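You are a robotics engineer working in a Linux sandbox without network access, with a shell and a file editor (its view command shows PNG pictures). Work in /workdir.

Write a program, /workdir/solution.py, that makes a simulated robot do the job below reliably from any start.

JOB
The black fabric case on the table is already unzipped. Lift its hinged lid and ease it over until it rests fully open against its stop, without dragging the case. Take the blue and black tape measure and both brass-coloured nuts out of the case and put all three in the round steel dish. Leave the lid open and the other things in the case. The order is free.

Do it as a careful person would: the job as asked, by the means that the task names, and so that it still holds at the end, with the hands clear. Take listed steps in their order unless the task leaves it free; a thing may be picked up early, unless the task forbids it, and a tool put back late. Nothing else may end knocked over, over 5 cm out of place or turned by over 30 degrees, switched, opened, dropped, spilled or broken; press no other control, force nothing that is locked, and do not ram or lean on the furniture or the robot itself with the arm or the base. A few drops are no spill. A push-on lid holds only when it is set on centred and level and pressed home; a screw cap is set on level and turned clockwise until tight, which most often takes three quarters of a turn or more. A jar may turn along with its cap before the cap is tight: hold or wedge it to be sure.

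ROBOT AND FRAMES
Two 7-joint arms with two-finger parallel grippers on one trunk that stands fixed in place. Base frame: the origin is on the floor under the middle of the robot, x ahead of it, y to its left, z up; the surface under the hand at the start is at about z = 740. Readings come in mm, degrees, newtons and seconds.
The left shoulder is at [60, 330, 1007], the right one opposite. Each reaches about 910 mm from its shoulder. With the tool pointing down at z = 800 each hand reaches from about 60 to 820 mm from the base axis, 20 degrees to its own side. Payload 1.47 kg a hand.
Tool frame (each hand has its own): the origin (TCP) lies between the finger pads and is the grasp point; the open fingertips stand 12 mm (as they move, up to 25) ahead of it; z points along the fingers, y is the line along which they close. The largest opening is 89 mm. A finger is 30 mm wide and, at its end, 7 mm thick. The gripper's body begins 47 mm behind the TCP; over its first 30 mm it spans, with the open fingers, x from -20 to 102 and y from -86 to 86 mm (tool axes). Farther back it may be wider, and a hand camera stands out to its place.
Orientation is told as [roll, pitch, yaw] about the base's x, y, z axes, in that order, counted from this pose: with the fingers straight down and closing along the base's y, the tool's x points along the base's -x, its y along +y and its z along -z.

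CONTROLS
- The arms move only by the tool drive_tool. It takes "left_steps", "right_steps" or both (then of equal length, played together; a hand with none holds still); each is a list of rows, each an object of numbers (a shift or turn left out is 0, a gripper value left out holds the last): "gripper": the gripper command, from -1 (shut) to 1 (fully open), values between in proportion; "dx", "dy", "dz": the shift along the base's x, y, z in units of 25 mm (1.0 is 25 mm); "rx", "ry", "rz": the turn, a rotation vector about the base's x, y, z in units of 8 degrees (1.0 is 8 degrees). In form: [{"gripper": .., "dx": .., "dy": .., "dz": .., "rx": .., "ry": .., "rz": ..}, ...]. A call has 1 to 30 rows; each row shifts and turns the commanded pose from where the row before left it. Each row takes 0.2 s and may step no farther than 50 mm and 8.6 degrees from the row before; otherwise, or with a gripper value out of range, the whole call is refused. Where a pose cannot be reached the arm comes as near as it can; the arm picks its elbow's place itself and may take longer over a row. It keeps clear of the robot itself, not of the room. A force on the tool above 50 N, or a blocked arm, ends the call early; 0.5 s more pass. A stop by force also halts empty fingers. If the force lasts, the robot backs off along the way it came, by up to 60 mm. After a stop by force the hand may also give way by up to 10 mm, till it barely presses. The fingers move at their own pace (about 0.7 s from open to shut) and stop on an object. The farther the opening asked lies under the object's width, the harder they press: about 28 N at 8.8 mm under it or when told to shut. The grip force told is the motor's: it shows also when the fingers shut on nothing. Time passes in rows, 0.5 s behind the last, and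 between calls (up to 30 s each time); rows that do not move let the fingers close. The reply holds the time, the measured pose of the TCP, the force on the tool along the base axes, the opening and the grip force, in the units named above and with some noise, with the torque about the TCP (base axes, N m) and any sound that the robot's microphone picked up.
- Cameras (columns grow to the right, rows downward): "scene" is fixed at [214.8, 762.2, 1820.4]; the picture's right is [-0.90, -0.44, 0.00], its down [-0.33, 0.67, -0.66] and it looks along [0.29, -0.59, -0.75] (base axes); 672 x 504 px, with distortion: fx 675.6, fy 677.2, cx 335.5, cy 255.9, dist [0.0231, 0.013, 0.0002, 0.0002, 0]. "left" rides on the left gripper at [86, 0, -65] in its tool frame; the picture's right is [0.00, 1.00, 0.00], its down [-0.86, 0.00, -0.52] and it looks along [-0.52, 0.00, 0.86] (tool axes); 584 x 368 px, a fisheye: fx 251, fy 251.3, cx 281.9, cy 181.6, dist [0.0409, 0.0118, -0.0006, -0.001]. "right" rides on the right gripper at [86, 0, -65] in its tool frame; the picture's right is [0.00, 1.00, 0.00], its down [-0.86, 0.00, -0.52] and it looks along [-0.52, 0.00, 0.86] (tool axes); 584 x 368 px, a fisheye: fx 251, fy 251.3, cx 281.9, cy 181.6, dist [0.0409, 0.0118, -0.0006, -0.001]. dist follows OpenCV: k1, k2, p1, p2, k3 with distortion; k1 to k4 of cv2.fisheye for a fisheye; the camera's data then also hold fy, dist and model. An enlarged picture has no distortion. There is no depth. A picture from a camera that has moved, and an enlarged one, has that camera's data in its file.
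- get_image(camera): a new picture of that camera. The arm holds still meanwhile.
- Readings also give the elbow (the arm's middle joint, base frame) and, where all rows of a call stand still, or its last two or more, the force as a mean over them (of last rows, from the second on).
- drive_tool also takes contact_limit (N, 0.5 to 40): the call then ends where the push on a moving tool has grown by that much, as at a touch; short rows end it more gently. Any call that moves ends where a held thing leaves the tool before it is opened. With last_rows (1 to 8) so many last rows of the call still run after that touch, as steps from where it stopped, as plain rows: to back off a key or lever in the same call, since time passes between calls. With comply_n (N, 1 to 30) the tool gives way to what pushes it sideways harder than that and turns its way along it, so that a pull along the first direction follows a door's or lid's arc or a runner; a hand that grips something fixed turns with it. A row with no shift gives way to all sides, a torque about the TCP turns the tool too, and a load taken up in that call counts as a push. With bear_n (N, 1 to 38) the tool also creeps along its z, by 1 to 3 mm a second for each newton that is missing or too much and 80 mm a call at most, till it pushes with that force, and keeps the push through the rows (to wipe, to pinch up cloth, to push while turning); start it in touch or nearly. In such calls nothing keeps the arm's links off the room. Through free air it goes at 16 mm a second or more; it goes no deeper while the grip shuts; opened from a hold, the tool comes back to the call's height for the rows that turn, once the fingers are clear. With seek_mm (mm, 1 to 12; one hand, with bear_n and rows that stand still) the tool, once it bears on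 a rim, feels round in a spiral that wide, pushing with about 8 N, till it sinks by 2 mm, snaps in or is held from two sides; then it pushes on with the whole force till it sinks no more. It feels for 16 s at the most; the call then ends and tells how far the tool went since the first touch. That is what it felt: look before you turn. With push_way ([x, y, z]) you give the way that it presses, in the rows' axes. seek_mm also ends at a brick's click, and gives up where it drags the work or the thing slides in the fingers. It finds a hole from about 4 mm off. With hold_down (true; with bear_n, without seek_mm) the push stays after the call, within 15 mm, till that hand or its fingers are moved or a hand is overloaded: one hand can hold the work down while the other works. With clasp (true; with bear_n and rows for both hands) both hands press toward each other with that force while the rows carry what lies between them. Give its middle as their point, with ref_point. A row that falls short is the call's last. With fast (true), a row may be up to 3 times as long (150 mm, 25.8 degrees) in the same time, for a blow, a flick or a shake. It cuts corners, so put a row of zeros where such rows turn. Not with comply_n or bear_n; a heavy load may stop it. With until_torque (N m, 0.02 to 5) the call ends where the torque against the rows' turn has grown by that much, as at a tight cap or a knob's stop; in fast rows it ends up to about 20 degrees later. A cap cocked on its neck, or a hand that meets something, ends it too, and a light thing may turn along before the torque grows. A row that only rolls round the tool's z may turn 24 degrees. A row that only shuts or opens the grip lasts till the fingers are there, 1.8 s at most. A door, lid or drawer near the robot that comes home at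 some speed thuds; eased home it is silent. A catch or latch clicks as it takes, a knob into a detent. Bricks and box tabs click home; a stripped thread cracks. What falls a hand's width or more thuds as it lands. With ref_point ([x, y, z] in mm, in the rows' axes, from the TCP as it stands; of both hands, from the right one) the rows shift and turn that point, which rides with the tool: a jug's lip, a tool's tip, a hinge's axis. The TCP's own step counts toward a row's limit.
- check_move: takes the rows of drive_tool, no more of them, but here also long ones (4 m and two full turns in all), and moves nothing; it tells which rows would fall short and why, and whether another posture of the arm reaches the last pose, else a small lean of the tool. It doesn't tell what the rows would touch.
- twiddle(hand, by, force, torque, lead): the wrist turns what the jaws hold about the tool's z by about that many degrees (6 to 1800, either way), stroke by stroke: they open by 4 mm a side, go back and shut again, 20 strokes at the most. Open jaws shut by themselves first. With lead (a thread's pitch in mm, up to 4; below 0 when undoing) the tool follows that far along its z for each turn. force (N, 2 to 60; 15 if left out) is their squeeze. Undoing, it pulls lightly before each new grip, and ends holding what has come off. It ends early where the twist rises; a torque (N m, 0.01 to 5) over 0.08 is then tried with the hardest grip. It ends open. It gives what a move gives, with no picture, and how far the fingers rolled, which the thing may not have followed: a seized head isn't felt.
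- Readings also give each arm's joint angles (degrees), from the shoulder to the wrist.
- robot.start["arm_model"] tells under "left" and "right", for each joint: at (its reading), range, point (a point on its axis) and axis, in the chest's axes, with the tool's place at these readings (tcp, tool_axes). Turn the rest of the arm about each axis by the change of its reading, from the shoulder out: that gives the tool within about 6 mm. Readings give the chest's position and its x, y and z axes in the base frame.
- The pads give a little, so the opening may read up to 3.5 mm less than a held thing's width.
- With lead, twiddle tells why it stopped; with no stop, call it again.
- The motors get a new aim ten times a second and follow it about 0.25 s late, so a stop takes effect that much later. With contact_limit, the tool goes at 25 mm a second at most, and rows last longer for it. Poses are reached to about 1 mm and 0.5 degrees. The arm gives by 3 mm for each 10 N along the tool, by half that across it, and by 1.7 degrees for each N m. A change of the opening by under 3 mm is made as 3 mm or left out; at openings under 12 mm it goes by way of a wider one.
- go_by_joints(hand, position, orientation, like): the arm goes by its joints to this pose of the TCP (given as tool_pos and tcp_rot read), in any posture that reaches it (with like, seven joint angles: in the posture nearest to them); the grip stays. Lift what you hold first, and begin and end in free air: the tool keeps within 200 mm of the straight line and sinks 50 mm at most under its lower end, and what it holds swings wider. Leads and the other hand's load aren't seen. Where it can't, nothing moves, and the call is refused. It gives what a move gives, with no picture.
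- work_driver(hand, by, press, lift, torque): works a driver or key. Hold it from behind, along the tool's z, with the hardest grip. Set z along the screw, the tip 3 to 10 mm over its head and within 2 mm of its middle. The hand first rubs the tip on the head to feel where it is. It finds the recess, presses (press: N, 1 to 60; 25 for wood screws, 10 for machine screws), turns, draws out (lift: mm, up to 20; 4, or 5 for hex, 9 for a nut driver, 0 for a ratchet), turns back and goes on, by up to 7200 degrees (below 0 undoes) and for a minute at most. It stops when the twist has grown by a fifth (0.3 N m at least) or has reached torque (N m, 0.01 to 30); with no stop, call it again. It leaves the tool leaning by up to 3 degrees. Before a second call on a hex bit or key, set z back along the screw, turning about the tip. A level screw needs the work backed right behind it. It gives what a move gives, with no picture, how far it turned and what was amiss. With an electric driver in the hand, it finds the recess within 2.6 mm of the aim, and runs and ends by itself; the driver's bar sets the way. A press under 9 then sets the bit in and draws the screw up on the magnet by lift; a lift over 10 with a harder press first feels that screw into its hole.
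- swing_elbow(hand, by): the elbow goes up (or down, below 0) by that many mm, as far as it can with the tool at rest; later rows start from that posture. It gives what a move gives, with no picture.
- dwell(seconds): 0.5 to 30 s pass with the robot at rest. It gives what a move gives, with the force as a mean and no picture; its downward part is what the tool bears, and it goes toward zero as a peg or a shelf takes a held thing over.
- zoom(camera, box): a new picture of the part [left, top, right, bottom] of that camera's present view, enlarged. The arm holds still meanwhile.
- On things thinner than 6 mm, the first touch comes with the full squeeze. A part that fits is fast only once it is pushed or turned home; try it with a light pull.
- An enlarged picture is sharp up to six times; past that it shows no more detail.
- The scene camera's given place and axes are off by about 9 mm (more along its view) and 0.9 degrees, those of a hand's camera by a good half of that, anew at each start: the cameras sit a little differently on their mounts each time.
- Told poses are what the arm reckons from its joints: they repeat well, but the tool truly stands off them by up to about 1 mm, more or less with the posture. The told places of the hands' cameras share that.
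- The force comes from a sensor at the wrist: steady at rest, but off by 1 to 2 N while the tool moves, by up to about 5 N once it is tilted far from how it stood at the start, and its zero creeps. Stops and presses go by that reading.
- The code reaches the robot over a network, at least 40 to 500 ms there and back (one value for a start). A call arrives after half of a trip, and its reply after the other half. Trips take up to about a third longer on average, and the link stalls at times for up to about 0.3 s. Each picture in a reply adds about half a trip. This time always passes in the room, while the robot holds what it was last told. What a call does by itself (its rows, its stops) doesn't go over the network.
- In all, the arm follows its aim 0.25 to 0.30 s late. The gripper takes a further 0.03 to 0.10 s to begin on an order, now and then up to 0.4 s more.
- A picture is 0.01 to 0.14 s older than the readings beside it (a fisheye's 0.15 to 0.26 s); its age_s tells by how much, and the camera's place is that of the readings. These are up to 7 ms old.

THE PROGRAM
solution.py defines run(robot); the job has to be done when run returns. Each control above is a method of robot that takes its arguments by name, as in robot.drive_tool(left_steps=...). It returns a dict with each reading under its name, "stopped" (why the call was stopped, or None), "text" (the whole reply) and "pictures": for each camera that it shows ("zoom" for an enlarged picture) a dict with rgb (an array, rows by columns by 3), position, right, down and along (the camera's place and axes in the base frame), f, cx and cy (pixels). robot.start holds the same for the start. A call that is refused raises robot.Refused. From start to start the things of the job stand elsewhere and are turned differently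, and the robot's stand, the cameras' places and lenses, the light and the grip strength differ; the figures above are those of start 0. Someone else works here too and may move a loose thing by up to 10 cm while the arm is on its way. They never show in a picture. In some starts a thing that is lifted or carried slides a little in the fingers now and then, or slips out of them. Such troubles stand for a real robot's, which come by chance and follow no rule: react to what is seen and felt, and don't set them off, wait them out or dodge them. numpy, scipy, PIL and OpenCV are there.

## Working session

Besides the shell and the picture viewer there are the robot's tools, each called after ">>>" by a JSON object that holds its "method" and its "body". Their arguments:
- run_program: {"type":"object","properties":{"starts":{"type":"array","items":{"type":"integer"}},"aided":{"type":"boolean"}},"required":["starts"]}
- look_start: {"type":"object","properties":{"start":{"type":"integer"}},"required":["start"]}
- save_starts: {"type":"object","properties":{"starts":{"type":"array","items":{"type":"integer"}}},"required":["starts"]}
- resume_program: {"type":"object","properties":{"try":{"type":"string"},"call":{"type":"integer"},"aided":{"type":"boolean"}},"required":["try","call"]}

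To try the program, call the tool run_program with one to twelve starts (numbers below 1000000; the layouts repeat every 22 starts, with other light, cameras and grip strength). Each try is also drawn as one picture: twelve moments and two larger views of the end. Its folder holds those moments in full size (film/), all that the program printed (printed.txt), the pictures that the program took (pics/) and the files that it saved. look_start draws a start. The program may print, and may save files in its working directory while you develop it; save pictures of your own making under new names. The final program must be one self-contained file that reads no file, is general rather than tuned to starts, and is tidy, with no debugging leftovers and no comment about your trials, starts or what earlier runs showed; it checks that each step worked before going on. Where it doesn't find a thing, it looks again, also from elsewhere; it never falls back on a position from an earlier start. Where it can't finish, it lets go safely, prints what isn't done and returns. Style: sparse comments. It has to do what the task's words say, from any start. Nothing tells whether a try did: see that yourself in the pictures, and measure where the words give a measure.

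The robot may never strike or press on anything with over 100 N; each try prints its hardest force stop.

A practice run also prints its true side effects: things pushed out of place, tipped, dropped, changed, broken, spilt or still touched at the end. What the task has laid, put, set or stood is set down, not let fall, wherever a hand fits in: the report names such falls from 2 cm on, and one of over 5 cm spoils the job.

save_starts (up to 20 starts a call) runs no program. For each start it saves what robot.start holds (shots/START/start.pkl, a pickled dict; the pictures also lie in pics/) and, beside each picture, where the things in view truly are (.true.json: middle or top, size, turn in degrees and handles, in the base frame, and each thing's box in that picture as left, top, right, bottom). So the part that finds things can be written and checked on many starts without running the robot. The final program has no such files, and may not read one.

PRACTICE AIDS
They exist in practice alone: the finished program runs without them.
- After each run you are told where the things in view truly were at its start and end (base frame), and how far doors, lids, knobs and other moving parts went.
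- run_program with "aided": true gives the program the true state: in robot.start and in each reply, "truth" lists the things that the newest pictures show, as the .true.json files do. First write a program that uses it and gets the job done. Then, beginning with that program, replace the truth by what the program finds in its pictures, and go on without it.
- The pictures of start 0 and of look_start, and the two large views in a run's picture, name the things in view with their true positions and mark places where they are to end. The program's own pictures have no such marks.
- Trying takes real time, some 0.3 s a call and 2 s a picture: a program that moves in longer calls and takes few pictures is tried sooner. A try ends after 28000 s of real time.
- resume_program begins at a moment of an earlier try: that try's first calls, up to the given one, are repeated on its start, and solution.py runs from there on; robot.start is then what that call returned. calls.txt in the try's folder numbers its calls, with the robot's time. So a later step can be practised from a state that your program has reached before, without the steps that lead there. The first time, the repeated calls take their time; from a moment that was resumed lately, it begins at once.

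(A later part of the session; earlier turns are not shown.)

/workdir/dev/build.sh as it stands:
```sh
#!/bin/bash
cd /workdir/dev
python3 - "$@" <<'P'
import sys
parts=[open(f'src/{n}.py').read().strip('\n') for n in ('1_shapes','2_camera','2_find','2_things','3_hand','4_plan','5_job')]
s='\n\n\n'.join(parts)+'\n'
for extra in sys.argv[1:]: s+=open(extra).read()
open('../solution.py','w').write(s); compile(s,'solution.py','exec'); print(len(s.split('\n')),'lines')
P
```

```bash
cd /workdir/dev; cat src/3_hand.py src/4_plan.py
```

```text
# ---------------------------------------------------------------- moving a hand

class Hand:
    REACH = (175.0, 632.0)
    HEADING_RANGE = 140.0

    def __init__(self, robot, side):
        self.robot, self.side = robot, side
        self.sign = 1 if side == "left" else -1
        self.reply = robot.start
        self.shoulder = np.add(robot.start["chest position"], robot.start["arm_model"][side]["point"][0])
        self.camera = HandCamera()
        self.parked = False
        self.load = self.taken_at = None

    @property
    def place(self):
        return np.array(self.reply[f"{self.side}_tool_pos"], float)

    @property
    def axes(self):
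        return Rotation.from_euler("xyz", self.reply[f"{self.side}_tcp_rot"], degrees=True).as_matrix() @ TOOL_DOWN

    @property
    def opening(self):
        return self.reply[f"{self.side}_gripper_width"]

    @property
    def joints(self):
        return self.reply[f"{self.side}_joint angles"]

    def load_at(self, place, axes):
        """The load, which is kept in tool axes, as it lies with the tool at this pose."""
        return replace(self.load, centre=place + axes @ self.load.centre, axes=axes @ self.load.axes)

    def outward(self, place):
        return azimuth(place - self.shoulder)

    def stretch(self, place, axes):
        """Least distance of the wrist joint from the shoulder at this pose."""
        gap = self.shoulder - (place - 247 * axes[:, 2])
        along = gap @ axes[:, 2]
        return np.hypot(np.linalg.norm(gap - along * axes[:, 2]) - 76, along)

    def reaches(self, place, axes):
        twist = wrap(swing_and_heading(axes)[1] - self.outward(place))
        return self.REACH[0] < self.stretch(place, axes) < self.REACH[1] and abs(twist) < self.HEADING_RANGE

    def drive(self, rows, **options):
        """Runs the rows; returns why they were stopped, if they were."""
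        self.parked = False
        for first in range(0, len(rows), 30):
            self.reply = self.robot.drive_tool(**{f"{self.side}_steps": rows[first:first + 30]}, **options)
            if self.load and self.opening < 0.6 * self.load.half[2]:
                lost, self.load = self.load, None
                raise Slip(lost.kind)
            if self.reply["stopped"]:
                return self.reply["stopped"]
        return None

    def follow(self, poses, **options):
        """Goes through the poses (place, axes, opening or None), one a row."""
        rows, place, axes = [], self.place, self.axes
        for next_place, next_axes, opening in poses:
            step = np.r_[(next_place - place) / 25, Rotation.from_matrix(next_axes @ axes.T).as_rotvec(degrees=True) / 8]
            count = max(1, int(np.ceil(max(np.linalg.norm(step[:3]) / 1.9, np.linalg.norm(step[3:])))))
            row = dict(zip(("dx", "dy", "dz", "rx", "ry", "rz"), map(float, step / count)))
            if opening is not None:
                row["gripper"] = self.command(opening)
            rows += [dict(row) for _ in range(count)]
            place, axes = next_place, next_axes
        return self.drive(rows, **options)

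    def move(self, *stops, step=30.0, opening=None, **options):
        """Goes straight from stop (place, axes) to stop, turning the way that the last joint allows."""
        place = self.place
        swing, heading = swing_and_heading(self.axes)
        expected = self.outward(place) + self.sign * self.joints[6]
        state = np.r_[place, swing, expected + wrap(heading - expected)]
        poses = []
        for place, axes in stops:
            swing, heading = swing_and_heading(axes)
            goal = np.r_[place, swing, self.outward(place) + wrap(heading - self.outward(place))]
            change = goal - state
            rows = max(np.linalg.norm(change[:3]) / step, np.linalg.norm(change[3:]) / min(7.5, step / 3))
            for s in np.linspace(state, goal, max(1, int(np.ceil(rows))) + 1)[1:]:
                poses.append((s[:3], spin(s[3:6]) @ attitude(s[6]), opening))
            state = goal
        return self.follow(poses, **options)

    def shift(self, by, step=20.0, **options):
        return self.move((self.place + by, self.axes), step=step, **options)

    def travel(self, place, axes, height, step=35.0, opening=None):
        """Goes up to the height if below it, across, and down to the pose."""
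        for _ in range(2):
            stops = [(place, axes)]
            if apart(self.place, place) > 15 or np.linalg.norm(self.axes - axes) > 0.3:
                if self.place[2] < height - 2:
                    self.move((at_height(self.place, height), self.axes), step=step)
                if place[2] < height - 2:
                    stops.insert(0, (at_height(place, height), axes))
            if self.move(*stops, step=step, opening=opening):
                raise Trouble(f"the {self.side} hand met something on its way")
            if np.linalg.norm(self.place - place) < 5 and np.linalg.norm(self.axes - axes) < 0.08:
                return
        raise Trouble(f"the {self.side} hand did not get to its place")

    def lower(self, place, axes):
        """Goes down until it touches; returns how far above the place that was, or None for no touch."""
        touched = (self.move((place + 3 * UP, axes), step=4, contact_limit=4)
                   or self.shift(-10 * UP, step=0.8, contact_limit=2.5))
        return self.place[2] - place[2] if touched else None

    def park(self, height):
        place = at_height(self.shoulder + [270, 140 * self.sign, 0], TABLE + 320)
        self.travel(place, attitude(self.outward(place)), height, opening=FULL_OPENING)
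        if self.joints[5] < 0:
            unflipped = self.robot.start[f"{self.side}_joint angles"][:6] + [0.0]
            self.reply = self.robot.go_by_joints(hand=self.side, position=self.place.tolist(),
                                                 orientation=self.reply[f"{self.side}_tcp_rot"], like=unflipped)
        self.parked = True

    @staticmethod
    def command(opening):
        return float(np.clip(2 * opening / FULL_OPENING - 1, -1, 1))

    def grip(self, opening):
        self.drive([{"gripper": self.command(opening)}, {}, {}])

    def take(self, thing):
        between_pads = (thing.centre - self.place) @ self.axes * [1, 0, 1]
        self.load = replace(thing, centre=between_pads, axes=self.axes.T @ thing.axes)
        self.taken_at = self.place, self.axes

    def let_go(self):
        self.load = None
        self.grip(self.opening + 10)
        self.shift(85 * UP, step=15)

    def look(self):
        self.drive([{}])
        picture = self.robot.get_image(camera=self.side)["pictures"][self.side]
        view = self.camera.view(picture, self.place, self.axes, self.opening)
        if self.load:
            view.usable &= 1 - view.paint([self.load_at(self.place, self.axes).points()], 10)
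        return view
# ---------------------------------------------------------------- planning

HOVER = 75.0
CROSSING = 70.0


@dataclass
class Grasp:
    place: np.ndarray
    axes: np.ndarray
    opening: float
    cost: float
    cluttered: bool


def lid_path(case, end, tilt):
    """Poses that keep the lid's corner loosely between the pads from where it stands to its stop, and let it go."""
    upright = attitude(case.yaw + 90 + 90 * end, tilt, case.yaw + 90 + 90 * end)
    thickness = Case.LID_OUTER - Case.LID_INNER
    last = Case.STOP + 2

    def pose(angle, out=0.0):
        roll = np.clip(angle - 90, -30, 48)
        skew = np.radians(angle - 90 - roll)
        radius = np.interp(angle, [130, Case.STOP], [166, 178])
        opening = max(np.interp(angle, [case.angle, case.angle + 12], [58, 28]), thickness + 15 + 42 * abs(np.sin(skew)))
        resting = Case.LID_OUTER - (opening / 2 - (Case.LID_EDGE - radius) * np.sin(skew)) / np.cos(skew)
        height = np.interp(angle, [case.angle, case.angle + 30], [(Case.LID_INNER + Case.LID_OUTER) / 2, resting])
        place = case.hinge + replace(case, angle=angle).lid_axes @ [105 * end, radius + out, height]
        return place, spin(roll * level(case.yaw)) @ upright, opening

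    angles = np.r_[np.arange(case.angle, last - 12, 2.0), np.arange(max(case.angle, last - 12), last + 0.1, 0.75)]
    place, axes, opening = pose(case.angle)
    back = -unit(axes[:, 2] - case.lid_axes[:, 2] * (axes[:, 2] @ case.lid_axes[:, 2]))
    entry = [(place + d * back, axes, opening) for d in np.arange(95, -1, -5)]
    return entry, [pose(a) for a in angles] + [pose(last, out) for out in np.arange(3, 46, 3)]


def plan_lid(hands, case, dish):
    """The hand, the lid's corner and the tilt that open the lid with most reach to spare."""
    plans = []
    for hand, end, tilt in product(hands, (-1, 1), (45, 30, 15)):
        entry, arc = lid_path(case, end, tilt)
        poses = entry[::4] + arc[::4] + arc[-1:]
        if not all(hand.reaches(place, axes) for place, axes, _ in poses):
            continue
        points = np.vstack([place + gripper_points(opening) @ axes.T for place, axes, opening in poses])
        if points[:, 2].min() > TABLE + 8 and dish.distance(points).min() > 8:
            plans.append((max(hand.stretch(*pose[:2]) for pose in poses) - 2 * tilt, hand, end, tilt))
    if not plans:
        raise Trouble("no hand reaches the lid")
    return min(plans, key=lambda plan: plan[0])[1:]


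def grasp_attitudes(hand, thing):
    """Yields (axes, width between the pads, cost) for the ways to close on the thing."""
    outward = hand.outward(thing.centre)
    if thing.kind == "nut":
        ways = [(outward + 90 + turn, 21.0, 0.0) for turn in range(-90, 90, 15)]
    elif thing.on_edge:
        ways = [(azimuth(thing.axes[:, 2]), 2 * thing.half[2], 0.0)]
    else:
        ways = [(azimuth(thing.axes[:, k]) + turn, 2 * thing.half[k] + abs(turn) / 5, abs(turn) / 3 - 2 * k)
                for k in (0, 1) for turn in (0, -15, 15, -30, 30)]
    for (closing, width, cost), side in product(ways, (-90, 90)):
        heading = closing + side
        twist = wrap(heading - outward)
        forward = level(heading) * np.sign(np.cos(np.radians(twist)) + 1e-6)
        sideways = level(closing) * np.sign(level(closing) @ level(outward) + 1e-6)
        for lean, tip in product(range(0, 51, 4), (0, 6, 12, 18)):
            way = lean * forward + tip * sideways
            axes = attitude(heading, np.linalg.norm(way), azimuth(way))
            if thing.kind == "tape" and thing.on_edge and tip == 0:
                normal = thing.axes[:, 2] * np.sign(thing.axes[:, 2] @ axes[:, 1])
                axes = spin(np.degrees(np.cross(axes[:, 1], normal))) @ axes
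            yield axes, width, cost + 0.25 * lean + 1.2 * tip + abs(twist) / 30


def plan_grasp(hand, thing, obstacles, clutter, failed):
    """The cheapest way for this hand to take the thing, shunning the closing lines of failed grasps."""
    if thing.kind == "nut":
        fits = [(44, 0, 0, 0.0), (36, 0, 0, 2.0), (30, 0, 0, 5.0)]
        fits += [(opening, dx, dy, 5.0) for opening, dx, dy in product((36,), (-8, 0, 8), (-5, 0, 5)) if dx or dy]
    elif thing.on_edge:
        fits = [(62, 0, 0, 0.0), (50, 0, 0, 3.0), (50, 0, -5, 5.0), (50, 0, 5, 5.0)]
    else:
        fits = [(FULL_OPENING, 0, dy, abs(dy) / 2) for dy in (0, -5, 5)]
    best = None
    for axes, width, base_cost in sorted(grasp_attitudes(hand, thing), key=lambda way: way[2]):
        if best and base_cost > best.cost:
            break
        for opening, dx, dy, extra in fits:
            if thing.kind == "tape" and thing.on_edge:
                place = thing.centre + axes @ [0, dy, -12]
            else:
                tips = lattice((-16, 16), (-opening / 2 - 7, opening / 2 + 7), (fingertip(opening),)) @ axes.T
                place = thing.centre - axes @ [dx + np.clip(-30 * axes[2, 0], -7, 7), dy, fingertip(width) - 4]
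                lift = 2.0 if thing.kind == "nut" else 3.0 + fingertip(width) - fingertip(opening)
                rise = thing.bottom + lift - place[2] - tips[:, 2].min()
                place = place + rise * (UP if thing.kind == "nut" else axes[:, 2] / axes[2, 2])
            if not all(hand.reaches(place + h * UP, axes) for h in (0, HOVER + 25)):
                break
            points = place + gripper_points(opening) @ axes.T
            room = clearance(np.vstack([points + h * UP for h in (0, 12, 30)]), obstacles)
            swept = lattice(range(-16, 17, 4), np.linspace(-1, 1, 15) * (opening / 2 + 8), (fingertip(opening),))
            swept = place + swept @ axes.T
            taken = clutter(swept) if swept[:, 2].min() < thing.bottom + 12 else 0.0
            cost = base_cost + extra + 1.5 * max(0, 7 - room) + 4 * max(0, 2 - room) + 22 * np.sqrt(taken)
            cost += 8 * sum(abs(old.axes[:, 1] @ axes[:, 1]) > 0.93 and apart(old.place, place) < 20 for old in failed)
            if best is None or cost < best.cost:
                best = Grasp(place, axes, opening, cost, taken > 0.03)
    return best


def plan_set_down(hand, dish, placed, more_to_come):
    """Pose at which the load stands on the dish's floor, clear of the wall and of what lies there already."""
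    source, upright = hand.taken_at
    thing = hand.load_at(source, upright)
    obstacles = [dish] + placed
    floor = dish.origin + Dish.FLOOR * UP
    grid = floor + lattice(np.arange(-54, 55, 4), np.arange(-54, 55, 4), (0,))
    grid = grid[apart(grid, floor) <= 54]
    free = np.min([o.distance(grid + 8 * UP) for o in obstacles], axis=0)
    spots = grid[free > min(thing.half[2], free.max() - 2)]
    raised = (thing.centre[2] - thing.bottom) * UP
    shape = np.vstack([source + gripper_points(min(hand.opening + 9, FULL_OPENING)) @ upright.T, thing.points()])
    shape = shape[shape[:, 2] < thing.bottom + 95] - thing.centre
    facing = wrap(hand.outward(floor) - swing_and_heading(upright)[1])
    out_of_the_way = apart(spots, source) * (0.08 if thing.kind == "tape" else -0.04)
    best = None
    for twist in range(-120, 121, 15):
        turn = spin((facing + twist) * UP)
        axes, offset = turn @ upright, raised + turn @ (source - thing.centre)
        room = clearance(spots[:, None] + raised + shape @ turn.T, obstacles)
        score = 3 * np.minimum(room, 7) + 0.2 * np.minimum(room, 14) - abs(twist) / 25 + out_of_the_way
        if more_to_come:
            taken = replace(thing, centre=raised, axes=turn @ thing.axes)
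            score += 0.7 * np.minimum(taken.distance(grid[None, ::3] + 8 * UP - spots[:, None]), free[::3]).max(axis=1)
        for i in np.argsort(-score)[:40]:
            if best and score[i] <= best[0]:
                break
            if all(hand.reaches(spots[i] + offset + h * UP, axes) for h in (0, HOVER)):
                best = (score[i], spots[i] + offset, axes)
    if not best:
        raise Trouble("the hand does not reach into the dish")
    return best[1:]


def plan_carry(hand, place, axes, obstacles):
    """Two places for the tool, short of `place` and over it, as low as the load and the fingers clear everything."""
    shape = np.vstack([gripper_points(hand.opening), hand.load.points()]) @ axes.T
    back = min(apart(hand.place, place), 130) * unit(at_height(hand.place - place, 0))
    on_table = TABLE - shape[:, 2].min()
    for lift, bend in product(np.arange(Dish.RIM + 8 + 0.75 * hand.load.half[2], 130, 5), (0, -25, 25, -50, 50)):
        gate = at_height(place + spin(bend * UP) @ back, on_table + max(lift, CROSSING))
        over = at_height(place, on_table + lift)
        if hand.reaches(gate, axes) and clearance(np.linspace(gate, over, 30)[:, None] + shape, obstacles).min() > 7:
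            return gate, over
    return over, over


def view_pose(hand, target, distance, slant=0.0, side=0.0):
    """A pose that shows the target from `distance`, `slant` off the vertical towards the azimuth `side`."""
    eye = target + distance * (UP * np.cos(np.radians(slant)) + level(side) * np.sin(np.radians(slant)))
    for back in (0, 15, 30, 45):
        outward = hand.outward(target)
        tilt = spin(back * level(outward - 90))
        for lean in (20, 10, 30, 0):
            axes = tilt @ spin(0.7 * slant * level(side + 90)) @ attitude(outward, lean, outward)
            place = target + tilt @ (eye - target) - axes @ CAMERA_ON_TOOL
            if hand.reaches(place, axes) and (place + gripper_points(FULL_OPENING) @ axes.T)[:, 2].min() > TABLE + 100:
                return place, axes
    return None
```

```bash
cd /workdir/dev; cat src/1_shapes.py src/2_things.py
```

```text
"""Open the zip case and move the tape measure and both brass nuts into the steel dish.

Lengths are in mm, angles in degrees, places in the robot's base frame.
"""
from dataclasses import astuple, dataclass, replace
from itertools import chain, islice, product

import cv2
import numpy as np
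from scipy.spatial.transform import Rotation

TABLE = 740.0
UP = np.array([0.0, 0.0, 1.0])
WORK_AREA = np.array([550.0, 0.0, TABLE])
TOOL_DOWN = np.diag([-1.0, 1.0, -1.0])
CAMERA_ON_TOOL = np.array([86.0, 0.0, -65.0])
FULL_OPENING = 89.0


class Trouble(Exception):
    """A step has not worked."""


class Slip(Trouble):
    """The held thing has left the fingers."""

    def __init__(self, kind):
        super().__init__(f"the {kind} slipped out of the fingers")
        self.kind = kind


# ---------------------------------------------------------------- geometry

def unit(v):
    return v / np.maximum(np.linalg.norm(v, axis=-1, keepdims=True), 1e-9)


def level(angle):
    return np.array([np.cos(np.radians(angle)), np.sin(np.radians(angle)), 0.0])


def azimuth(v):
    return np.degrees(np.arctan2(v[1], v[0]))


def wrap(angle):
    return (angle + 180.0) % 360.0 - 180.0


def apart(a, b):
    """Horizontal distance."""
    return np.linalg.norm((np.asarray(a)[..., :2] - np.asarray(b)[..., :2]), axis=-1)


def at_height(p, z):
    return np.array([p[0], p[1], z], float)


def spin(rotvec):
    return cv2.Rodrigues(np.radians(np.asarray(rotvec, float)))[0]


def attitude(heading, lean=0.0, towards=0.0):
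    """Tool axes with the camera on the side `heading` and the fingers leaning `towards` an azimuth."""
    return spin(lean * level(towards - 90)) @ spin((heading - 180) * UP) @ TOOL_DOWN


def swing_and_heading(axes):
    pivot = np.cross(-UP, axes[:, 2])
    swing = unit(pivot) * np.degrees(np.arctan2(np.linalg.norm(pivot), -axes[2, 2]))
    return swing, azimuth(spin(-swing) @ axes[:, 0])


def circle(radius, count):
    a = np.linspace(0, 2 * np.pi, count, endpoint=False)
    return radius * np.c_[np.cos(a), np.sin(a), np.zeros(count)]


def rounded_rectangle(half, radius, per_corner=5):
    quarter = np.linspace(0, 90, per_corner)
    signs = ((1, 1), (-1, 1), (-1, -1), (1, -1))
    return np.array([np.r_[np.multiply(sign, np.subtract(half, radius)), 0] + radius * level(90 * k + a)
                     for k, sign in enumerate(signs) for a in quarter])


def box_distance(points, half, radius=0.0):
    q = np.abs(points) - np.asarray(half) + np.asarray(radius)[..., None]
    return np.linalg.norm(np.maximum(q, 0), axis=-1) + np.minimum(q.max(axis=-1), 0) - radius


def extruded(across, along):
    return box_distance(np.stack([across, along], -1) + 1e3, (1e3, 1e3))


def lattice(*ranges):
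    return np.array(list(product(*ranges)), float)


# ---------------------------------------------------------------- the things

@dataclass
class Case:
    """Tray and lid; `yaw` is the way of the hinge's axis, about which the lid opens by `angle`."""
    x: float
    y: float
    yaw: float
    angle: float

    HALF = (139.0, 88.0)
    CORNER = 31.5
    RIM, FLOOR, WALL = 27.5, 3.0, 7.0
    HINGE = np.array([0.0, -93.0, 29.0])
    LID_MIDDLE, LID_EDGE, LID_INNER, LID_OUTER = 91.5, 180.0, 1.5, 14.0
    STOP = 170.0

    @property
    def origin(self):
        return np.array([self.x, self.y, TABLE])

    @property
    def axes(self):
        return spin(self.yaw * UP)

    @property
    def hinge(self):
        return self.origin + self.axes @ self.HINGE

    @property
    def lid_axes(self):
        """Columns: along the hinge, towards the free edge, out of the lid's outer face."""
        return self.axes @ spin([self.angle, 0, 0])

    def bodies(self):
        """Corner points of the tray and of the lid."""
        ring = rounded_rectangle(self.HALF, self.CORNER)
        tray = np.vstack([ring, ring + self.RIM * UP])
        lid = np.vstack([ring + [0, self.LID_MIDDLE, h] for h in (self.LID_INNER, self.LID_OUTER)])
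        return [self.origin + tray @ self.axes.T, self.hinge + lid @ self.lid_axes.T]

    def outside(self, points):
        """Horizontal distance from the tray's outer wall, negative within it."""
        return box_distance(((points - self.origin) @ self.axes)[..., :2], self.HALF, self.CORNER)

    def distance(self, points):
        wall = extruded(np.abs(self.outside(points) + self.WALL / 2) - self.WALL / 2, points[..., 2] - TABLE - self.RIM)
        q = (points - self.hinge) @ self.lid_axes - [0, self.LID_MIDDLE, (self.LID_INNER + self.LID_OUTER) / 2]
        lid = extruded(box_distance(q[..., :2], self.HALF, self.CORNER),
                       np.abs(q[..., 2]) - (self.LID_OUTER - self.LID_INNER) / 2)
        return np.minimum(wall, lid)

    def lid_surface(self, p):
        """Height of the open lid's inner face at p, or None beside the lid."""
        normal = self.lid_axes[:, 2]
        if normal[2] > -0.9:
            return None
        q = p + UP * (self.LID_INNER - (p - self.hinge) @ normal) / normal[2]
        inside = box_distance(((q - self.hinge) @ self.lid_axes)[:2] - [0, self.LID_MIDDLE], self.HALF, self.CORNER) < 0
        return q[2] if inside else None


@dataclass
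class Dish:
    x: float
    y: float

    RIM_RADIUS, FLOOR_RADIUS, RIM, FLOOR = 74.0, 61.0, 41.5, 13.5

    @property
    def origin(self):
        return np.array([self.x, self.y, TABLE])

    def bodies(self):
        return [self.origin + np.vstack([circle(self.RIM_RADIUS, 48) + self.RIM * UP, circle(self.FLOOR_RADIUS + 1, 48)])]

    def holds(self, thing):
        return apart(thing.centre, self.origin) < self.FLOOR_RADIUS and thing.bottom < TABLE + self.FLOOR + 15

    def distance(self, points):
        z = points[..., 2] - TABLE
        wall = np.interp(z, [self.FLOOR, self.RIM], [self.FLOOR_RADIUS, self.RIM_RADIUS - 3]) + 2
        return extruded(np.abs(apart(points, self.origin) - wall) - 2, z - self.RIM - 1)


@dataclass(eq=False)
class Thing:
    """A nut or the tape measure; `axes` are the tape's front, its top and its label's normal, or end in a nut's bore."""
    kind: str
    centre: np.ndarray
    axes: np.ndarray

    HALVES = {"tape": np.array([36.0, 33.5, 16.0]), "nut": np.array([11.5, 11.5, 5.5])}
    ROUNDING = {"tape": (32.0, 5.0), "nut": (11.5, 11.5)}

    @property
    def half(self):
        return self.HALVES[self.kind]

    @property
    def on_edge(self):
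        return abs(self.axes[2, 2]) < 0.7

    @property
    def bottom(self):
        return self.points()[:, 2].min()

    def points(self):
        upper, lower = (rounded_rectangle(self.half[:2], radius, 4) for radius in self.ROUNDING[self.kind])
        ring = np.vstack([upper[:8], lower[8:]])
        return self.centre + np.vstack([ring + s * self.half[2] * UP for s in (-1, 0, 1)]) @ self.axes.T

    def distance(self, points):
        q = (points - self.centre) @ self.axes
        radius = np.where(q[..., 1] > 0, *self.ROUNDING[self.kind])
        return extruded(box_distance(q[..., :2], self.half[:2], radius), np.abs(q[..., 2]) - self.half[2])


def floor_height(p, case, dish):
    """Height of what a thing would lie on at p."""
    if dish and apart(p, dish.origin) < Dish.RIM_RADIUS - 5:
        return TABLE + Dish.FLOOR
    if case.outside(p) < 0:
        return TABLE + Case.FLOOR
    return case.lid_surface(p) or TABLE


def clearance(points, obstacles):
    return np.min([o.distance(points).min(axis=-1) for o in obstacles], axis=0)


# ---------------------------------------------------------------- the gripper, in tool axes

def link_angle(opening):
    return np.arccos((opening / 2 - 9) / 55)


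def fingertip(opening):
    """How far the fingertips stand ahead of the TCP."""
    return 55 * np.sin(link_angle(opening)) - 29.9


def finger_bodies(opening):
    """Corner points of the pad, its plate and the bar behind it, for both fingers."""
    y, z = opening / 2, fingertip(opening) - 2.0
    pad = lattice((-13.7, 13.7), (y - 0.4, y + 3), (z - 37, z))
    plate = lattice((-15.7, 15.7), (y + 0.7, y + 6.8), (z - 37, z))
    bar = lattice((-8, 8), (y + 4, y + 13.5), (z - 37, z - 9.3))
    return [part * [1, side, 1] for side in (-1, 1) for part in (pad, plate, bar)]


def knuckle(opening):
    a = link_angle(opening) - np.radians(25.5)
    return 35 + 57 * np.cos(a), 57 * np.sin(a) - 91


def gripper_bodies(opening):
    """What the hand's own camera sees of the gripper."""
    y, z = opening / 2, fingertip(opening)
    out, back = knuckle(opening)
    links = np.vstack([lattice((-16, 16), (y, y + 25), (z - 40,)), lattice((-10, 10), (y + 6, y + 22), (z - 33,)),
                       lattice((-12, 12), (out + 8,), (back + 6,)), lattice((-16, 16), (8, out), (back - 12,))])
    return finger_bodies(opening) + [links, links * [1, -1, 1], lattice((-30, 27), (-50, 50), (-75, -47))]


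def gripper_points(opening):
    y, z = opening / 2, fingertip(opening)
    links = np.linspace((y + 17, z - 45), knuckle(opening), 4)
    side = np.vstack([
        lattice((-16, -8, 0, 8, 16), (y, y + 7), z - np.array([0, 8, 16, 26, 39])),
        lattice((-8, 8), (y + 13.5,), z - np.array([8, 16, 26, 39])),
        [(x, *link) for x in (-7, 7) for link in links],
        lattice((-25, 0, 25), (8, 30, 50), (-47, -80)),
        lattice((-55,), (17,), (-80, -120)),
        lattice((-38, 0, 38), (45,), (-150, -200)),
        [(94, 13, -62), (109, 13, -85), (75, 13, -75)]])
    return np.vstack([side, side * [1, -1, 1]])
# ---------------------------------------------------------------- finding the nuts and the tape measure

def blobs(mask, least):
    count, labels, stats, _ = cv2.connectedComponentsWithStats(mask.astype(np.uint8))
    return [np.argwhere(labels == k)[:, ::-1] for k in range(1, count) if stats[k, cv2.CC_STAT_AREA] >= least]


def resting_place(view, pixel, lift, case, dish):
    """Where the pixel's ray comes within `lift` of what lies under it."""
    place = view.at_height(pixel, TABLE + 12 + lift)
    for _ in range(3):
        place = view.at_height(pixel, floor_height(place, case, dish) + lift)
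    return place


def nuts_in(view, case, dish):
    """(nut, whether it shows whole) for each brass patch of a fitting size."""
    yellow, found = view.yellowness(), []
    for pixels in blobs((yellow > 0.21) & (view.usable > 0), 8):
        place = resting_place(view, pixels.mean(axis=0), 5.5, case, dish)
        shade = np.percentile(yellow[pixels[:, 1], pixels[:, 0]], 80)
        distance = np.linalg.norm(place - view.place)
        if not 0.25 < shade < np.interp(distance, (200, 250), (0.58, 0.44)) or distance > 2.8 * view.focal[0]:
            continue
        flat = distance * view.flatten(view.place + distance * view.rays(pixels), place)
        along = (flat - flat.mean(axis=0)) @ np.linalg.svd(flat - flat.mean(axis=0), full_matrices=False)[2][0]
        for part in (along < 0, along >= 0) if 32 < np.ptp(along) < 52 else (np.ones(len(flat), bool),):
            narrow, wide = np.sort(cv2.minAreaRect(flat[part].astype(np.float32))[1]) + distance / view.focal[0]
            if 10 < wide < 31 and narrow > max(6, 0.3 * wide):
                moments = cv2.moments(cv2.convexHull(pixels[part].astype(np.float32)))
                middle = np.array([moments["m10"], moments["m01"]]) / max(moments["m00"], 1e-6)
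                nut = Thing("nut", resting_place(view, middle, 5.5, case, dish), np.eye(3))
                found.append((nut, bool(wide > 18.5 and narrow > 12 and view.sees(view.project(nut.points())).mean() > 0.85)))
    return found


def tape_marks():
    """The tape measure's surface as small patches: place, normal times area, the face they lie on, and whether blue."""
    disc = lattice(np.arange(-25, 26, 5), np.arange(-25, 26, 5), (0,))
    disc = disc[np.linalg.norm(disc, axis=1) < 26]
    beside_label = disc[(np.abs(disc[:, 0]) > 19) | (np.abs(disc[:, 1] + 2) > 11)]
    beside_clip = disc[(np.abs(disc[:, 0]) > 11) | (np.abs(disc[:, 1] + 1) > 21)]
    marks = []
    for side, face in ((1, beside_label), (-1, beside_clip)):
        marks += [(p + 17.6 * side * UP, 25 * side * UP, side, True) for p in face]
        marks += [(26.5 * way + 16.4 * side * UP, 20 * way, side, True) for way in circle(1, 24)]
    for angle, across in product((38, 44.5, 51, 57.5), (-6, -2, 2, 6)):
        marks.append((37 * level(angle) + across * UP, 16 * level(angle), 0, True))
    band = [(33.5 * level(a), level(a)) for a in range(0, 181, 10)]
    band += [(33.5 * level(a) + s * level(a + 90), level(a)) for a, steps in
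             ((0, range(-30, 0, 6)), (180, range(6, 31, 6)), (270, range(-30, 31, 6))) for s in steps]
    for (p, way), across in product(band, (-12.5, -6, 0, 6, 12.5)):
        if abs(across) > 10 or not 25 < azimuth(p) < 65:
            marks.append((p + across * UP, 34 * way, 0, False))
    places, areas, sides, blue = map(np.array, zip(*marks))
    return places - [1.5, 0, 0], areas, sides, blue


class TapeFinder:
    """Fits the tape measure's blue and black parts to pictures by trying many poses and refining the best."""
    PLACES, AREAS, SIDES, BLUE = tape_marks()
    STANCES = np.array([spin([90, 0, 0]), spin([90, 0, 0]) @ spin(90 * UP), spin([90, 0, 0]) @ spin(-90 * UP),
                        np.eye(3), spin([180, 0, 0])])

    def __init__(self, views):
        self.views, self.maps = views, []
        self.random = np.random.default_rng(0)
        for view in views:
            blueness = view.blueness()
            blue = np.clip((blueness - 0.14) / 0.12, 0, 1)
            black = np.clip((0.1 - np.abs(blueness + 0.03)) / 0.05, 0, 1) * np.clip((125 - view.grey) / 30, 0, 1)
            self.maps.append((np.dstack([blue, black, np.ones_like(blue)]) * view.usable[..., None]).astype(np.float32))

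    def overlap(self, centres, axes, blur):
        """For each pose and patch, the area that shows the right colour and the area in sight."""
        places = centres[:, None] + self.PLACES @ axes.transpose(0, 2, 1)
        shown, area = 0, 0
        for view, colours in zip(self.views, self.maps):
            towards = unit(np.einsum("ni,nij->nj", view.place - centres, axes)[:, None] - self.PLACES)
            facing = np.maximum((towards * self.AREAS).sum(axis=-1), 0) * (towards[..., 2] * self.SIDES > -0.15)
            blue, black, seen = np.moveaxis(sample(cv2.GaussianBlur(colours, (0, 0), blur), view.project(places)), -1, 0)
            shown, area = shown + facing * np.where(self.BLUE, blue, black), area + facing * seen
        return shown, area

    def refine(self, centres, axes, floor, loose):
        """The best pose near the given ones and how well its colours match; a loose fit may also lean."""
        shape = Thing("tape", np.zeros(3), np.eye(3)).points()
        for size in (8, 6, 4, 3, 2, 1.4, 1, 0.6, 0):
            shown, area = self.overlap(centres, axes, max(size / 4, 0.7))
            gap = centres[:, 2] + (axes[:, 2] @ shape.T).min(axis=1) - floor
            lean = 1 - np.abs(axes[:, 2]).max(axis=1)
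            score = (shown - 0.55 * area) @ np.where(self.BLUE, 1.5, 0.5) / len(self.views)
            score += 30 * axes[:, 2, 1] - 12 * np.abs(gap) - 400 * np.sqrt(np.maximum(lean, 0))
            best = np.argsort(-score)[:int(4 + 4 * size)]
            if size == 0:
                break
            pick = np.r_[best, self.random.choice(best, 260)]
            noise = self.random.normal(0, size, (len(pick), 6)) * [0.6, 0.6, 0.3, 1, 1, 1.5]
            noise[:, 2:5] *= loose * (self.random.random((len(pick), 1)) < 0.5)
            noise[:len(best)] = 0
            centres = centres[pick] + noise[:, :3]
            axes = Rotation.from_rotvec(noise[:, 3:], degrees=True).as_matrix() @ axes[pick]
        k = best[0]
        shares = [shown[k, part].sum() / max(area[k, part].sum(), 200) for part in (self.BLUE, ~self.BLUE)]
        return Thing("tape", centres[k] - gap[k] * UP, axes[k]), min(shares)

    def track(self, tape):
        return self.refine(tape.centre[None], tape.axes[None], tape.bottom, False)

    def search(self, near, floor, count=1500):
        stances = self.STANCES[self.random.choice(5, count, p=(0.4, 0.1, 0.1, 0.2, 0.2))]
        axes = Rotation.from_rotvec(self.random.uniform(0, 2 * np.pi, (count, 1)) * UP).as_matrix() @ stances
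        centres = at_height(near, floor) + self.random.normal(0, 14, (count, 3)) * [1, 1, 0]
        centres[:, 2] += np.abs(axes[:, 2]) @ Thing.HALVES["tape"]
        return self.refine(centres, axes, floor, True)


def blue_places(view, case, dish):
    """Places that show enough blue for the tape measure, the likeliest first."""
    groups = []
    for pixels in blobs((view.blueness() > 0.26) & (view.usable > 0), 12):
        place = resting_place(view, pixels.mean(axis=0), 40, case, dish)
        area = len(pixels) * (np.linalg.norm(place - view.place) / view.focal[0]) ** 2
        if area < 4000 and np.linalg.norm(place - view.place) < 2.8 * view.focal[0]:
            groups.append((area, place))
    places = []
    for _, place in sorted(groups, key=lambda group: -group[0]):
        close = [(area, other) for area, other in groups if apart(place, other) < 50]
        areas, others = zip(*close)
        if sum(areas) > 150 and all(apart(place, known) > 60 for known in places):
            places.append(np.average(others, axis=0, weights=areas))
    return places


def clutter_around(view, thing):
    """A function that tells what share of some places is taken by other things than bare floor."""
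    reach = 80
    plane = ground_plan(at_height(thing.centre, thing.bottom + 3), reach, 1.0)
    pixels = view.project(plane)
    others = cv2.erode(sample(view.usable & (1 - view.paint([thing.points()])), pixels), np.ones((9, 9), np.uint8))
    image = cv2.GaussianBlur(np.log(sample(view.grey, pixels) + 20), (0, 0), 1.0)
    near = image[(others > 0) & (apart(plane, thing.centre) < thing.half[0] + 35)]
    odd = np.maximum(np.hypot(*np.gradient(image)) / 0.045, np.abs(image - np.median(np.r_[near, 4.0])) / 0.35)
    taken = cv2.GaussianBlur(np.clip(2 * odd - 1.5, 0, 1) * others, (0, 0), 1.5).astype(np.float32)
    return lambda places: sample(taken, (places - thing.centre)[:, 1::-1] + reach).mean()
```

```bash
cd /workdir/dev; cat src/2_camera.py src/2_find.py; ./build.sh
```

```text
# ---------------------------------------------------------------- pictures

WOOD = np.array([1.08, 1.0, 0.895])


class View:
    """A picture with the camera that took it; `mount` corrects the told place and axes, `tint` the colours."""

    def __init__(self, picture, mount=np.zeros(6), tint=1.0):
        told = np.c_[picture["right"], picture["down"], picture["along"]]
        self.place, self.axes = picture["position"] + told @ mount[:3], told @ spin(mount[3:])
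        self.focal = np.array([picture["f"], picture.get("fy", picture["f"])])
        self.centre = np.array([picture["cx"], picture["cy"]])
        self.rgb = (picture["rgb"] / tint).astype(np.float32)
        self.grey = self.rgb.mean(axis=2)
        self.usable = np.ones(self.grey.shape, np.uint8)
        self.angles, k = np.linspace(0, 1.5, 600), np.r_[picture.get("dist", ()), np.zeros(5)]
        if picture.get("model") == "fisheye":
            self.radii = self.angles * np.polyval([*k[3::-1], 1], self.angles ** 2)
            height, width = self.grey.shape
            self.usable = cv2.circle(0 * self.usable, (width // 2, height // 2), int(0.48 * width), 1, -1)
        else:
            self.radii = np.tan(self.angles) * np.polyval([*np.abs(k[[4, 1]]), k[0], 1], np.tan(self.angles) ** 2)

    def warmth(self):
        """High on wood, low on steel and on dark things."""
        return np.maximum(1.6 * self.rgb[..., 0] - self.rgb[..., 2], 0)

    def yellowness(self):
        r, g, b = cv2.split(cv2.GaussianBlur(self.rgb, (0, 0), 0.8))
        return (np.minimum(r, g) - b) / (np.maximum(r, g) + 12)

    def blueness(self):
        r, g, b = cv2.split(cv2.GaussianBlur(self.rgb, (0, 0), 0.6))
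        return (b - np.maximum(r, 0.9 * g)) / (b + 25)

    def cast(self):
        """The colour cast, judged by the table's wood."""
        pixels = self.project(lattice(np.arange(300, 1000, 10), np.arange(-500, 501, 10), (TABLE,)))
        colours = sample(self.rgb, pixels[self.sees(pixels)])
        colours = colours[(colours.max(axis=1) < 250) & (colours[:, 1] > 0.65 * np.percentile(self.grey, 85))]
        if len(colours) < 50:
            return np.ones(3)
        return np.clip(np.median(colours / colours[:, 1:2], axis=0) / WOOD, 0.88, 1.12)

    def project(self, points):
        q = (points - self.place) @ self.axes
        radius = np.interp(np.arctan2(np.linalg.norm(q[..., :2], axis=-1), q[..., 2]), self.angles, self.radii)
        return self.centre + self.focal * unit(q[..., :2]) * radius[..., None]

    def rays(self, pixels):
        q = (pixels - self.centre) / self.focal
        angle = np.interp(np.linalg.norm(q, axis=-1), self.radii, self.angles)[..., None]
        return np.concatenate([unit(q) * np.sin(angle), np.cos(angle)], -1) @ self.axes.T

    def at_height(self, pixels, z):
        rays = self.rays(pixels)
        return self.place + rays * ((z - self.place[2]) / np.minimum(rays[..., 2:], -1e-3))

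    def sees(self, pixels):
        return sample(self.usable.astype(np.float32), pixels) > 0.99

    def hull(self, body):
        """The corners of a convex body that make its outline, in order."""
        return cv2.convexHull(self.flatten(body, body.mean(axis=0)).astype(np.float32), returnPoints=False).ravel()

    def flatten(self, points, towards):
        """A projection that keeps straight lines straight."""
        along = unit(towards - self.place)
        right = unit(np.cross(self.axes[:, 1], along))
        q = (points - self.place) @ np.c_[right, np.cross(along, right), along]
        return q[:, :2] / np.maximum(q[:, 2:], 1.0)

    def covers(self, body, points):
        corners = self.flatten(body[self.hull(body)], body.mean(axis=0))
        sides, to = np.roll(corners, -1, axis=0) - corners, self.flatten(points, body.mean(axis=0))[:, None] - corners
        return (sides[:, 0] * to[..., 1] - sides[:, 1] * to[..., 0] > 0).all(axis=1)

    def paint(self, bodies, margin=0):
        mask = np.zeros_like(self.usable)
        for body in bodies:
            corners = body[self.hull(body)]
            border = np.linspace(corners, np.roll(corners, -1, axis=0), 6, axis=1).reshape(-1, 3)
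            cv2.fillPoly(mask, [np.round(self.project(border)).astype(np.int32)], 1)
        return cv2.dilate(mask, np.ones((2 * margin + 1, 2 * margin + 1), np.uint8))

    def outline(self, bodies, spacing=4.0):
        """The bodies' joint outline as weights of their corners, with its outward normals in the picture."""
        corners = np.vstack(bodies)
        weights, normals, first = [], [], 0
        for body in bodies:
            a = first + self.hull(body)
            b = np.roll(a, -1)
            first += len(body)
            run = np.r_[0, np.cumsum(np.linalg.norm(self.project(corners[b]) - self.project(corners[a]), axis=1))]
            share, side = np.modf(np.interp(np.arange(0, run[-1], spacing), run, np.arange(len(run))))
            a, b = a[side.astype(int)], b[side.astype(int)]
            mix = np.eye(len(corners))[a] * (1 - share[:, None]) + np.eye(len(corners))[b] * share[:, None]
            points = mix @ corners
            tangents = unit(self.project(points + 0.1 * unit(corners[b] - corners[a])) - self.project(points))
            shown = np.ones(len(points), bool)
            for other in bodies:
                if other is not body:
                    shown &= ~self.covers(other, points)
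            weights.append(mix[shown])
            normals.append(tangents[shown, ::-1] * [1, -1])
        return np.vstack(weights), np.vstack(normals)


def ground_plan(middle, reach, cell):
    """A square grid of places about the middle, at its height."""
    steps = np.arange(-reach, reach + cell / 2, cell)
    return (middle + lattice(steps, steps, (0,))).reshape(len(steps), len(steps), 3)


def sample(image, pixels):
    flat = pixels.reshape(-1, 2).astype(np.float32)
    rows = np.resize(flat, (len(flat) // 1000 + 1, 1000, 2))
    values = cv2.remap(image, rows, None, cv2.INTER_LINEAR).reshape(-1, *image.shape[2:])
    return values[:len(flat)].reshape(*pixels.shape[:-1], *image.shape[2:])


def find_edges(view, image, pixels, normals, reach):
    """Offsets along the normals to where the image steps up, and how clear each step is."""
    offsets = np.arange(-reach - 2, reach + 2.1, 0.5)
    line = pixels[:, None] + offsets[:, None] * normals[:, None]
    along = normals[:, None, ::-1] * [1, -1]
    profile = np.mean([sample(image, line + s * along) for s in (-1.5, 0, 1.5)], axis=0)
    seen = view.sees(line)
    step = (profile[:, 4:] - profile[:, :-4]) * seen[:, 4:] * seen[:, :-4]
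    contrast = step / (profile[:, 4:] + profile[:, :-4] + 20)
    merit = np.sqrt(np.maximum(step * contrast, 0)) * np.exp(-0.5 * (offsets[2:-2] / (reach + 1)) ** 2)
    row, peak = np.arange(len(pixels)), np.argmax(merit[:, 2:-2], axis=1) + 2
    peak += np.argmax(step[row[:, None], peak[:, None] + [-1, 0, 1]], axis=1) - 1
    before, top, after = (step[row, peak + k] for k in (-1, 0, 1))
    fine = np.clip(0.25 * (after - before) / np.maximum(2 * top - before - after, 1e-3), -0.5, 0.5)
    return offsets[peak + 2] + fine, np.clip(contrast[row, peak] / 0.06 - 0.5, 0, 1) * seen[:, len(offsets) // 2]


@dataclass
class Fit:
    """What was found, and how many points of its outline lie on edges, are in sight, and are there in all."""
    found: object
    matched: float
    seen: int
    total: int

    @property
    def support(self):
        return self.matched / max(self.seen, 0.4 * self.total, 20)

    @property
    def evidence(self):
        return 2 * self.matched - self.seen


def fit_outline(shape, guess, spread, views, image_of, reaches, slack=1.0):
    """Fits the bodies shape(parameters) to the pictures' edges; each picture may be off by `slack` pixels."""
    count = len(guess)
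    guess = parameters = np.r_[guess, np.zeros(2 * len(views))]
    spread = np.r_[spread, np.full(2 * len(views), slack)]
    images = [image_of(view) for view in views]

    def projected(p, weights):
        corners = np.vstack(shape(p[:count]))
        return [view.project(w @ corners) + shift for view, w, shift in zip(views, weights, p[count:].reshape(-1, 2))]

    for reach in reaches:
        weights, normals = zip(*(view.outline(shape(parameters[:count])) for view in views))
        pixels = projected(parameters, weights)
        found = [find_edges(*each, reach) for each in zip(views, images, pixels, normals)]
        offsets, clear = (np.concatenate(part) for part in zip(*found))
        slopes = np.array([((np.vstack(projected(parameters + nudge, weights)) - np.vstack(pixels)) * np.vstack(normals)).sum(axis=1)
                           for nudge in np.diag(spread / 100)]).T * 100
        step = np.zeros(len(guess))
        for scale in np.array([1.0, 0.5, 0.3, 0.3]) * max(reach, 2.5):
            trusted = slopes.T * 0.1 * clear / (1 + ((slopes @ step - offsets) / scale) ** 2)
            step = np.linalg.solve(trusted @ slopes + np.eye(len(guess)), trusted @ offsets + (guess - parameters) / spread)
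        parameters = parameters + step * spread
    seen = sum(view.sees(p).sum() for view, p in zip(views, pixels))
    return Fit(parameters[:count], (clear * (np.abs(slopes @ step - offsets) < 1.5)).sum(), seen, len(clear))


class HandCamera:
    """Learns how a hand's camera sits on its mount from where it shows the open fingers."""

    def __init__(self):
        self.mount, self.casts = np.zeros(6), []
        self.brightest, self.poses = 0, []

    def view(self, picture, place, axes, opening):
        if opening > FULL_OPENING - 1 and len(self.poses) < 6:
            self.learn(picture, place, axes, opening)
        view = View(picture, self.mount, np.median(self.casts or [1.0], axis=0))
        view.usable &= 1 - view.paint([place + body @ axes.T for body in gripper_bodies(opening)], 3)
        return view

    def learn(self, picture, place, axes, opening):
        self.casts.append(View(picture).cast())
        self.brightest = np.maximum(self.brightest, picture["rgb"])
        self.poses.append(np.array([picture["position"] - place, picture["right"], picture["down"], picture["along"]]) @ axes)
        pose = dict(zip(("position", "right", "down", "along"), np.mean(self.poses, axis=0)))
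        view = View({**picture, **pose, "rgb": self.brightest})

        def fingers(mount):
            return [view.place + ((body - view.place) @ view.axes - mount[:3]) @ spin(mount[3:]) @ view.axes.T
                    for body in finger_bodies(opening)]

        fit = fit_outline(fingers, np.zeros(6), (4, 4, 7, 0.2, 0.2, 0.5), [view], lambda v: v.grey,
                          (24, 16, 10, 6, 3, 2), slack=0.01)
        if fit.support > 0.4:
            self.mount = fit.found
# ---------------------------------------------------------------- finding the case and the dish

def peaks(score, count, gap):
    """Indices of the highest values that lie at least `gap` cells apart along the first two axes."""
    score = score.copy()
    for _ in range(count):
        index = np.unravel_index(np.argmax(score), score.shape)
        yield index
        score[tuple(slice(max(i - gap, 0), i + gap + 1) for i in index[:2])] = -np.inf


def fit_case(views, case):
    def made(p):
        return Case(p[0], p[1], wrap(p[2]), np.clip(p[3], 0, Case.STOP + 5))

    fit = fit_outline(lambda p: made(p).bodies(), astuple(case), (30, 30, 10, 10), views, lambda v: v.grey,
                      (18, 12, 8, 5, 3, 2))
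    return replace(fit, found=made(fit.found))


def guess_cases(views, angles):
    """For each lid angle and either way round, where a case would best be dark inside and light around it."""
    cell, border = 12, 30
    xs, ys, zs = np.arange(200, 1050, cell), np.arange(-600, 601, cell), np.arange(6, 240, cell)
    space = lattice(xs, ys, TABLE + zs)
    darkness, looks = 0, 0
    for view in views:
        pixels = view.project(space)
        light = np.percentile(view.grey[view.usable > 0], 85)
        darkness += view.sees(pixels) * np.clip((0.55 - sample(view.grey, pixels) / light) / 0.15, -1, 1)
        looks += view.sees(pixels)
    darkness = (darkness / np.maximum(looks, 1) ** 0.7).reshape(len(xs), len(ys), len(zs))
    darkness = np.pad(darkness.astype(np.float32).transpose(2, 0, 1), ((0, 0), (border, border), (border, border)))
    inner = lattice(np.linspace(-120, 120, 6), (-70, 0, 70), (0,))
    around = rounded_rectangle(np.add(Case.HALF, 22), Case.CORNER + 22, 3)
    around = np.linspace(around, np.roll(around, 1, axis=0), 3, endpoint=False).reshape(-1, 3)
    yaws, guesses = np.arange(0, 360, 6), []
    for angle in angles:
        score = np.zeros((len(yaws), len(xs), len(ys)), np.float32)
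        for (k, yaw), (points, weight) in product(enumerate(yaws), ((inner, 1), (around, -1))):
            case = Case(0, 0, yaw, angle)
            on_lid = case.hinge + (points + [0, Case.LID_MIDDLE, 8]) @ case.lid_axes.T
            points = np.vstack([case.origin + points @ case.axes.T + 12 * UP, on_lid]) - TABLE * UP
            for i, j, h in np.clip(np.round(points / cell + [border, border, -0.5]).astype(int), 0, None):
                score[k] += darkness[h, i:i + len(xs), j:j + len(ys)] * (weight / len(points))
        for _ in range(2):
            k, i, j = np.unravel_index(np.argmax(score), score.shape)
            guesses.append((score[k, i, j], Case(xs[i], ys[j], yaws[k], angle)))
            score[np.abs(wrap(yaws - yaws[k])) < 60] = -np.inf
    return [case for _, case in sorted(guesses, key=lambda guess: -guess[0])]


def best_case(views, guesses):
    return max((fit_case(views, guess) for guess in guesses), key=lambda fit: fit.evidence)


def track_case(view, case, angles=()):
    shifts = [np.zeros(3)] + list(circle(28, 4) @ case.axes.T)
    return best_case([view], [replace(case, x=case.x + dx, y=case.y + dy, angle=angle)
                              for (dx, dy, _), angle in product(shifts, angles or [case.angle])])


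def search_case(views):
    rough = best_case(views, guess_cases(views, (15, 50, 90, 165))).found
    return best_case(views, [rough] + [replace(rough, yaw=wrap(rough.yaw + turn), angle=angle)
                                       for turn in (0, 180) for angle in range(10, 171, 10)])


def fit_dish(view, dish):
    fit = fit_outline(lambda p: Dish(*p).bodies(), astuple(dish), (10, 10), [view], View.warmth, (8, 5, 3, 2), slack=0.01)
    return replace(fit, found=Dish(*fit.found))


def search_dish(view, middle, radius):
    """Places in order of how well the picture's edges follow a rim about them, with that measure."""
    cell = 2.0
    plane = ground_plan(at_height(middle, TABLE + Dish.RIM), radius + 80, cell)
    pixels = view.project(plane)
    seen = cv2.erode(view.sees(pixels).astype(np.uint8), np.ones((5, 5), np.uint8))
    image = cv2.GaussianBlur(np.log(sample(view.warmth(), pixels) + 15), (0, 0), 1.0)
    slope = np.gradient(image, axis=0) + 1j * np.gradient(image, axis=1)
    edges = seen * slope ** 2 / (np.abs(slope) ** 2 + 0.02 ** 2)
    spokes = lattice(*2 * [np.arange(-40, 41)]).reshape(81, 81, 2) @ [cell, 1j * cell]
    ring = np.exp(-0.5 * ((np.abs(spokes) - Dish.RIM_RADIUS) / 2.0) ** 2)
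    kernel = ring * np.exp(2j * np.angle(spokes)) / ring.sum()
    score = cv2.filter2D(edges.real, -1, kernel.real) + cv2.filter2D(edges.imag, -1, kernel.imag)
    score[apart(plane, middle) > radius] = 0
    return [(Dish(*plane[index][:2]), score[index]) for index in peaks(score, 3, 15)]
1433 lines
```

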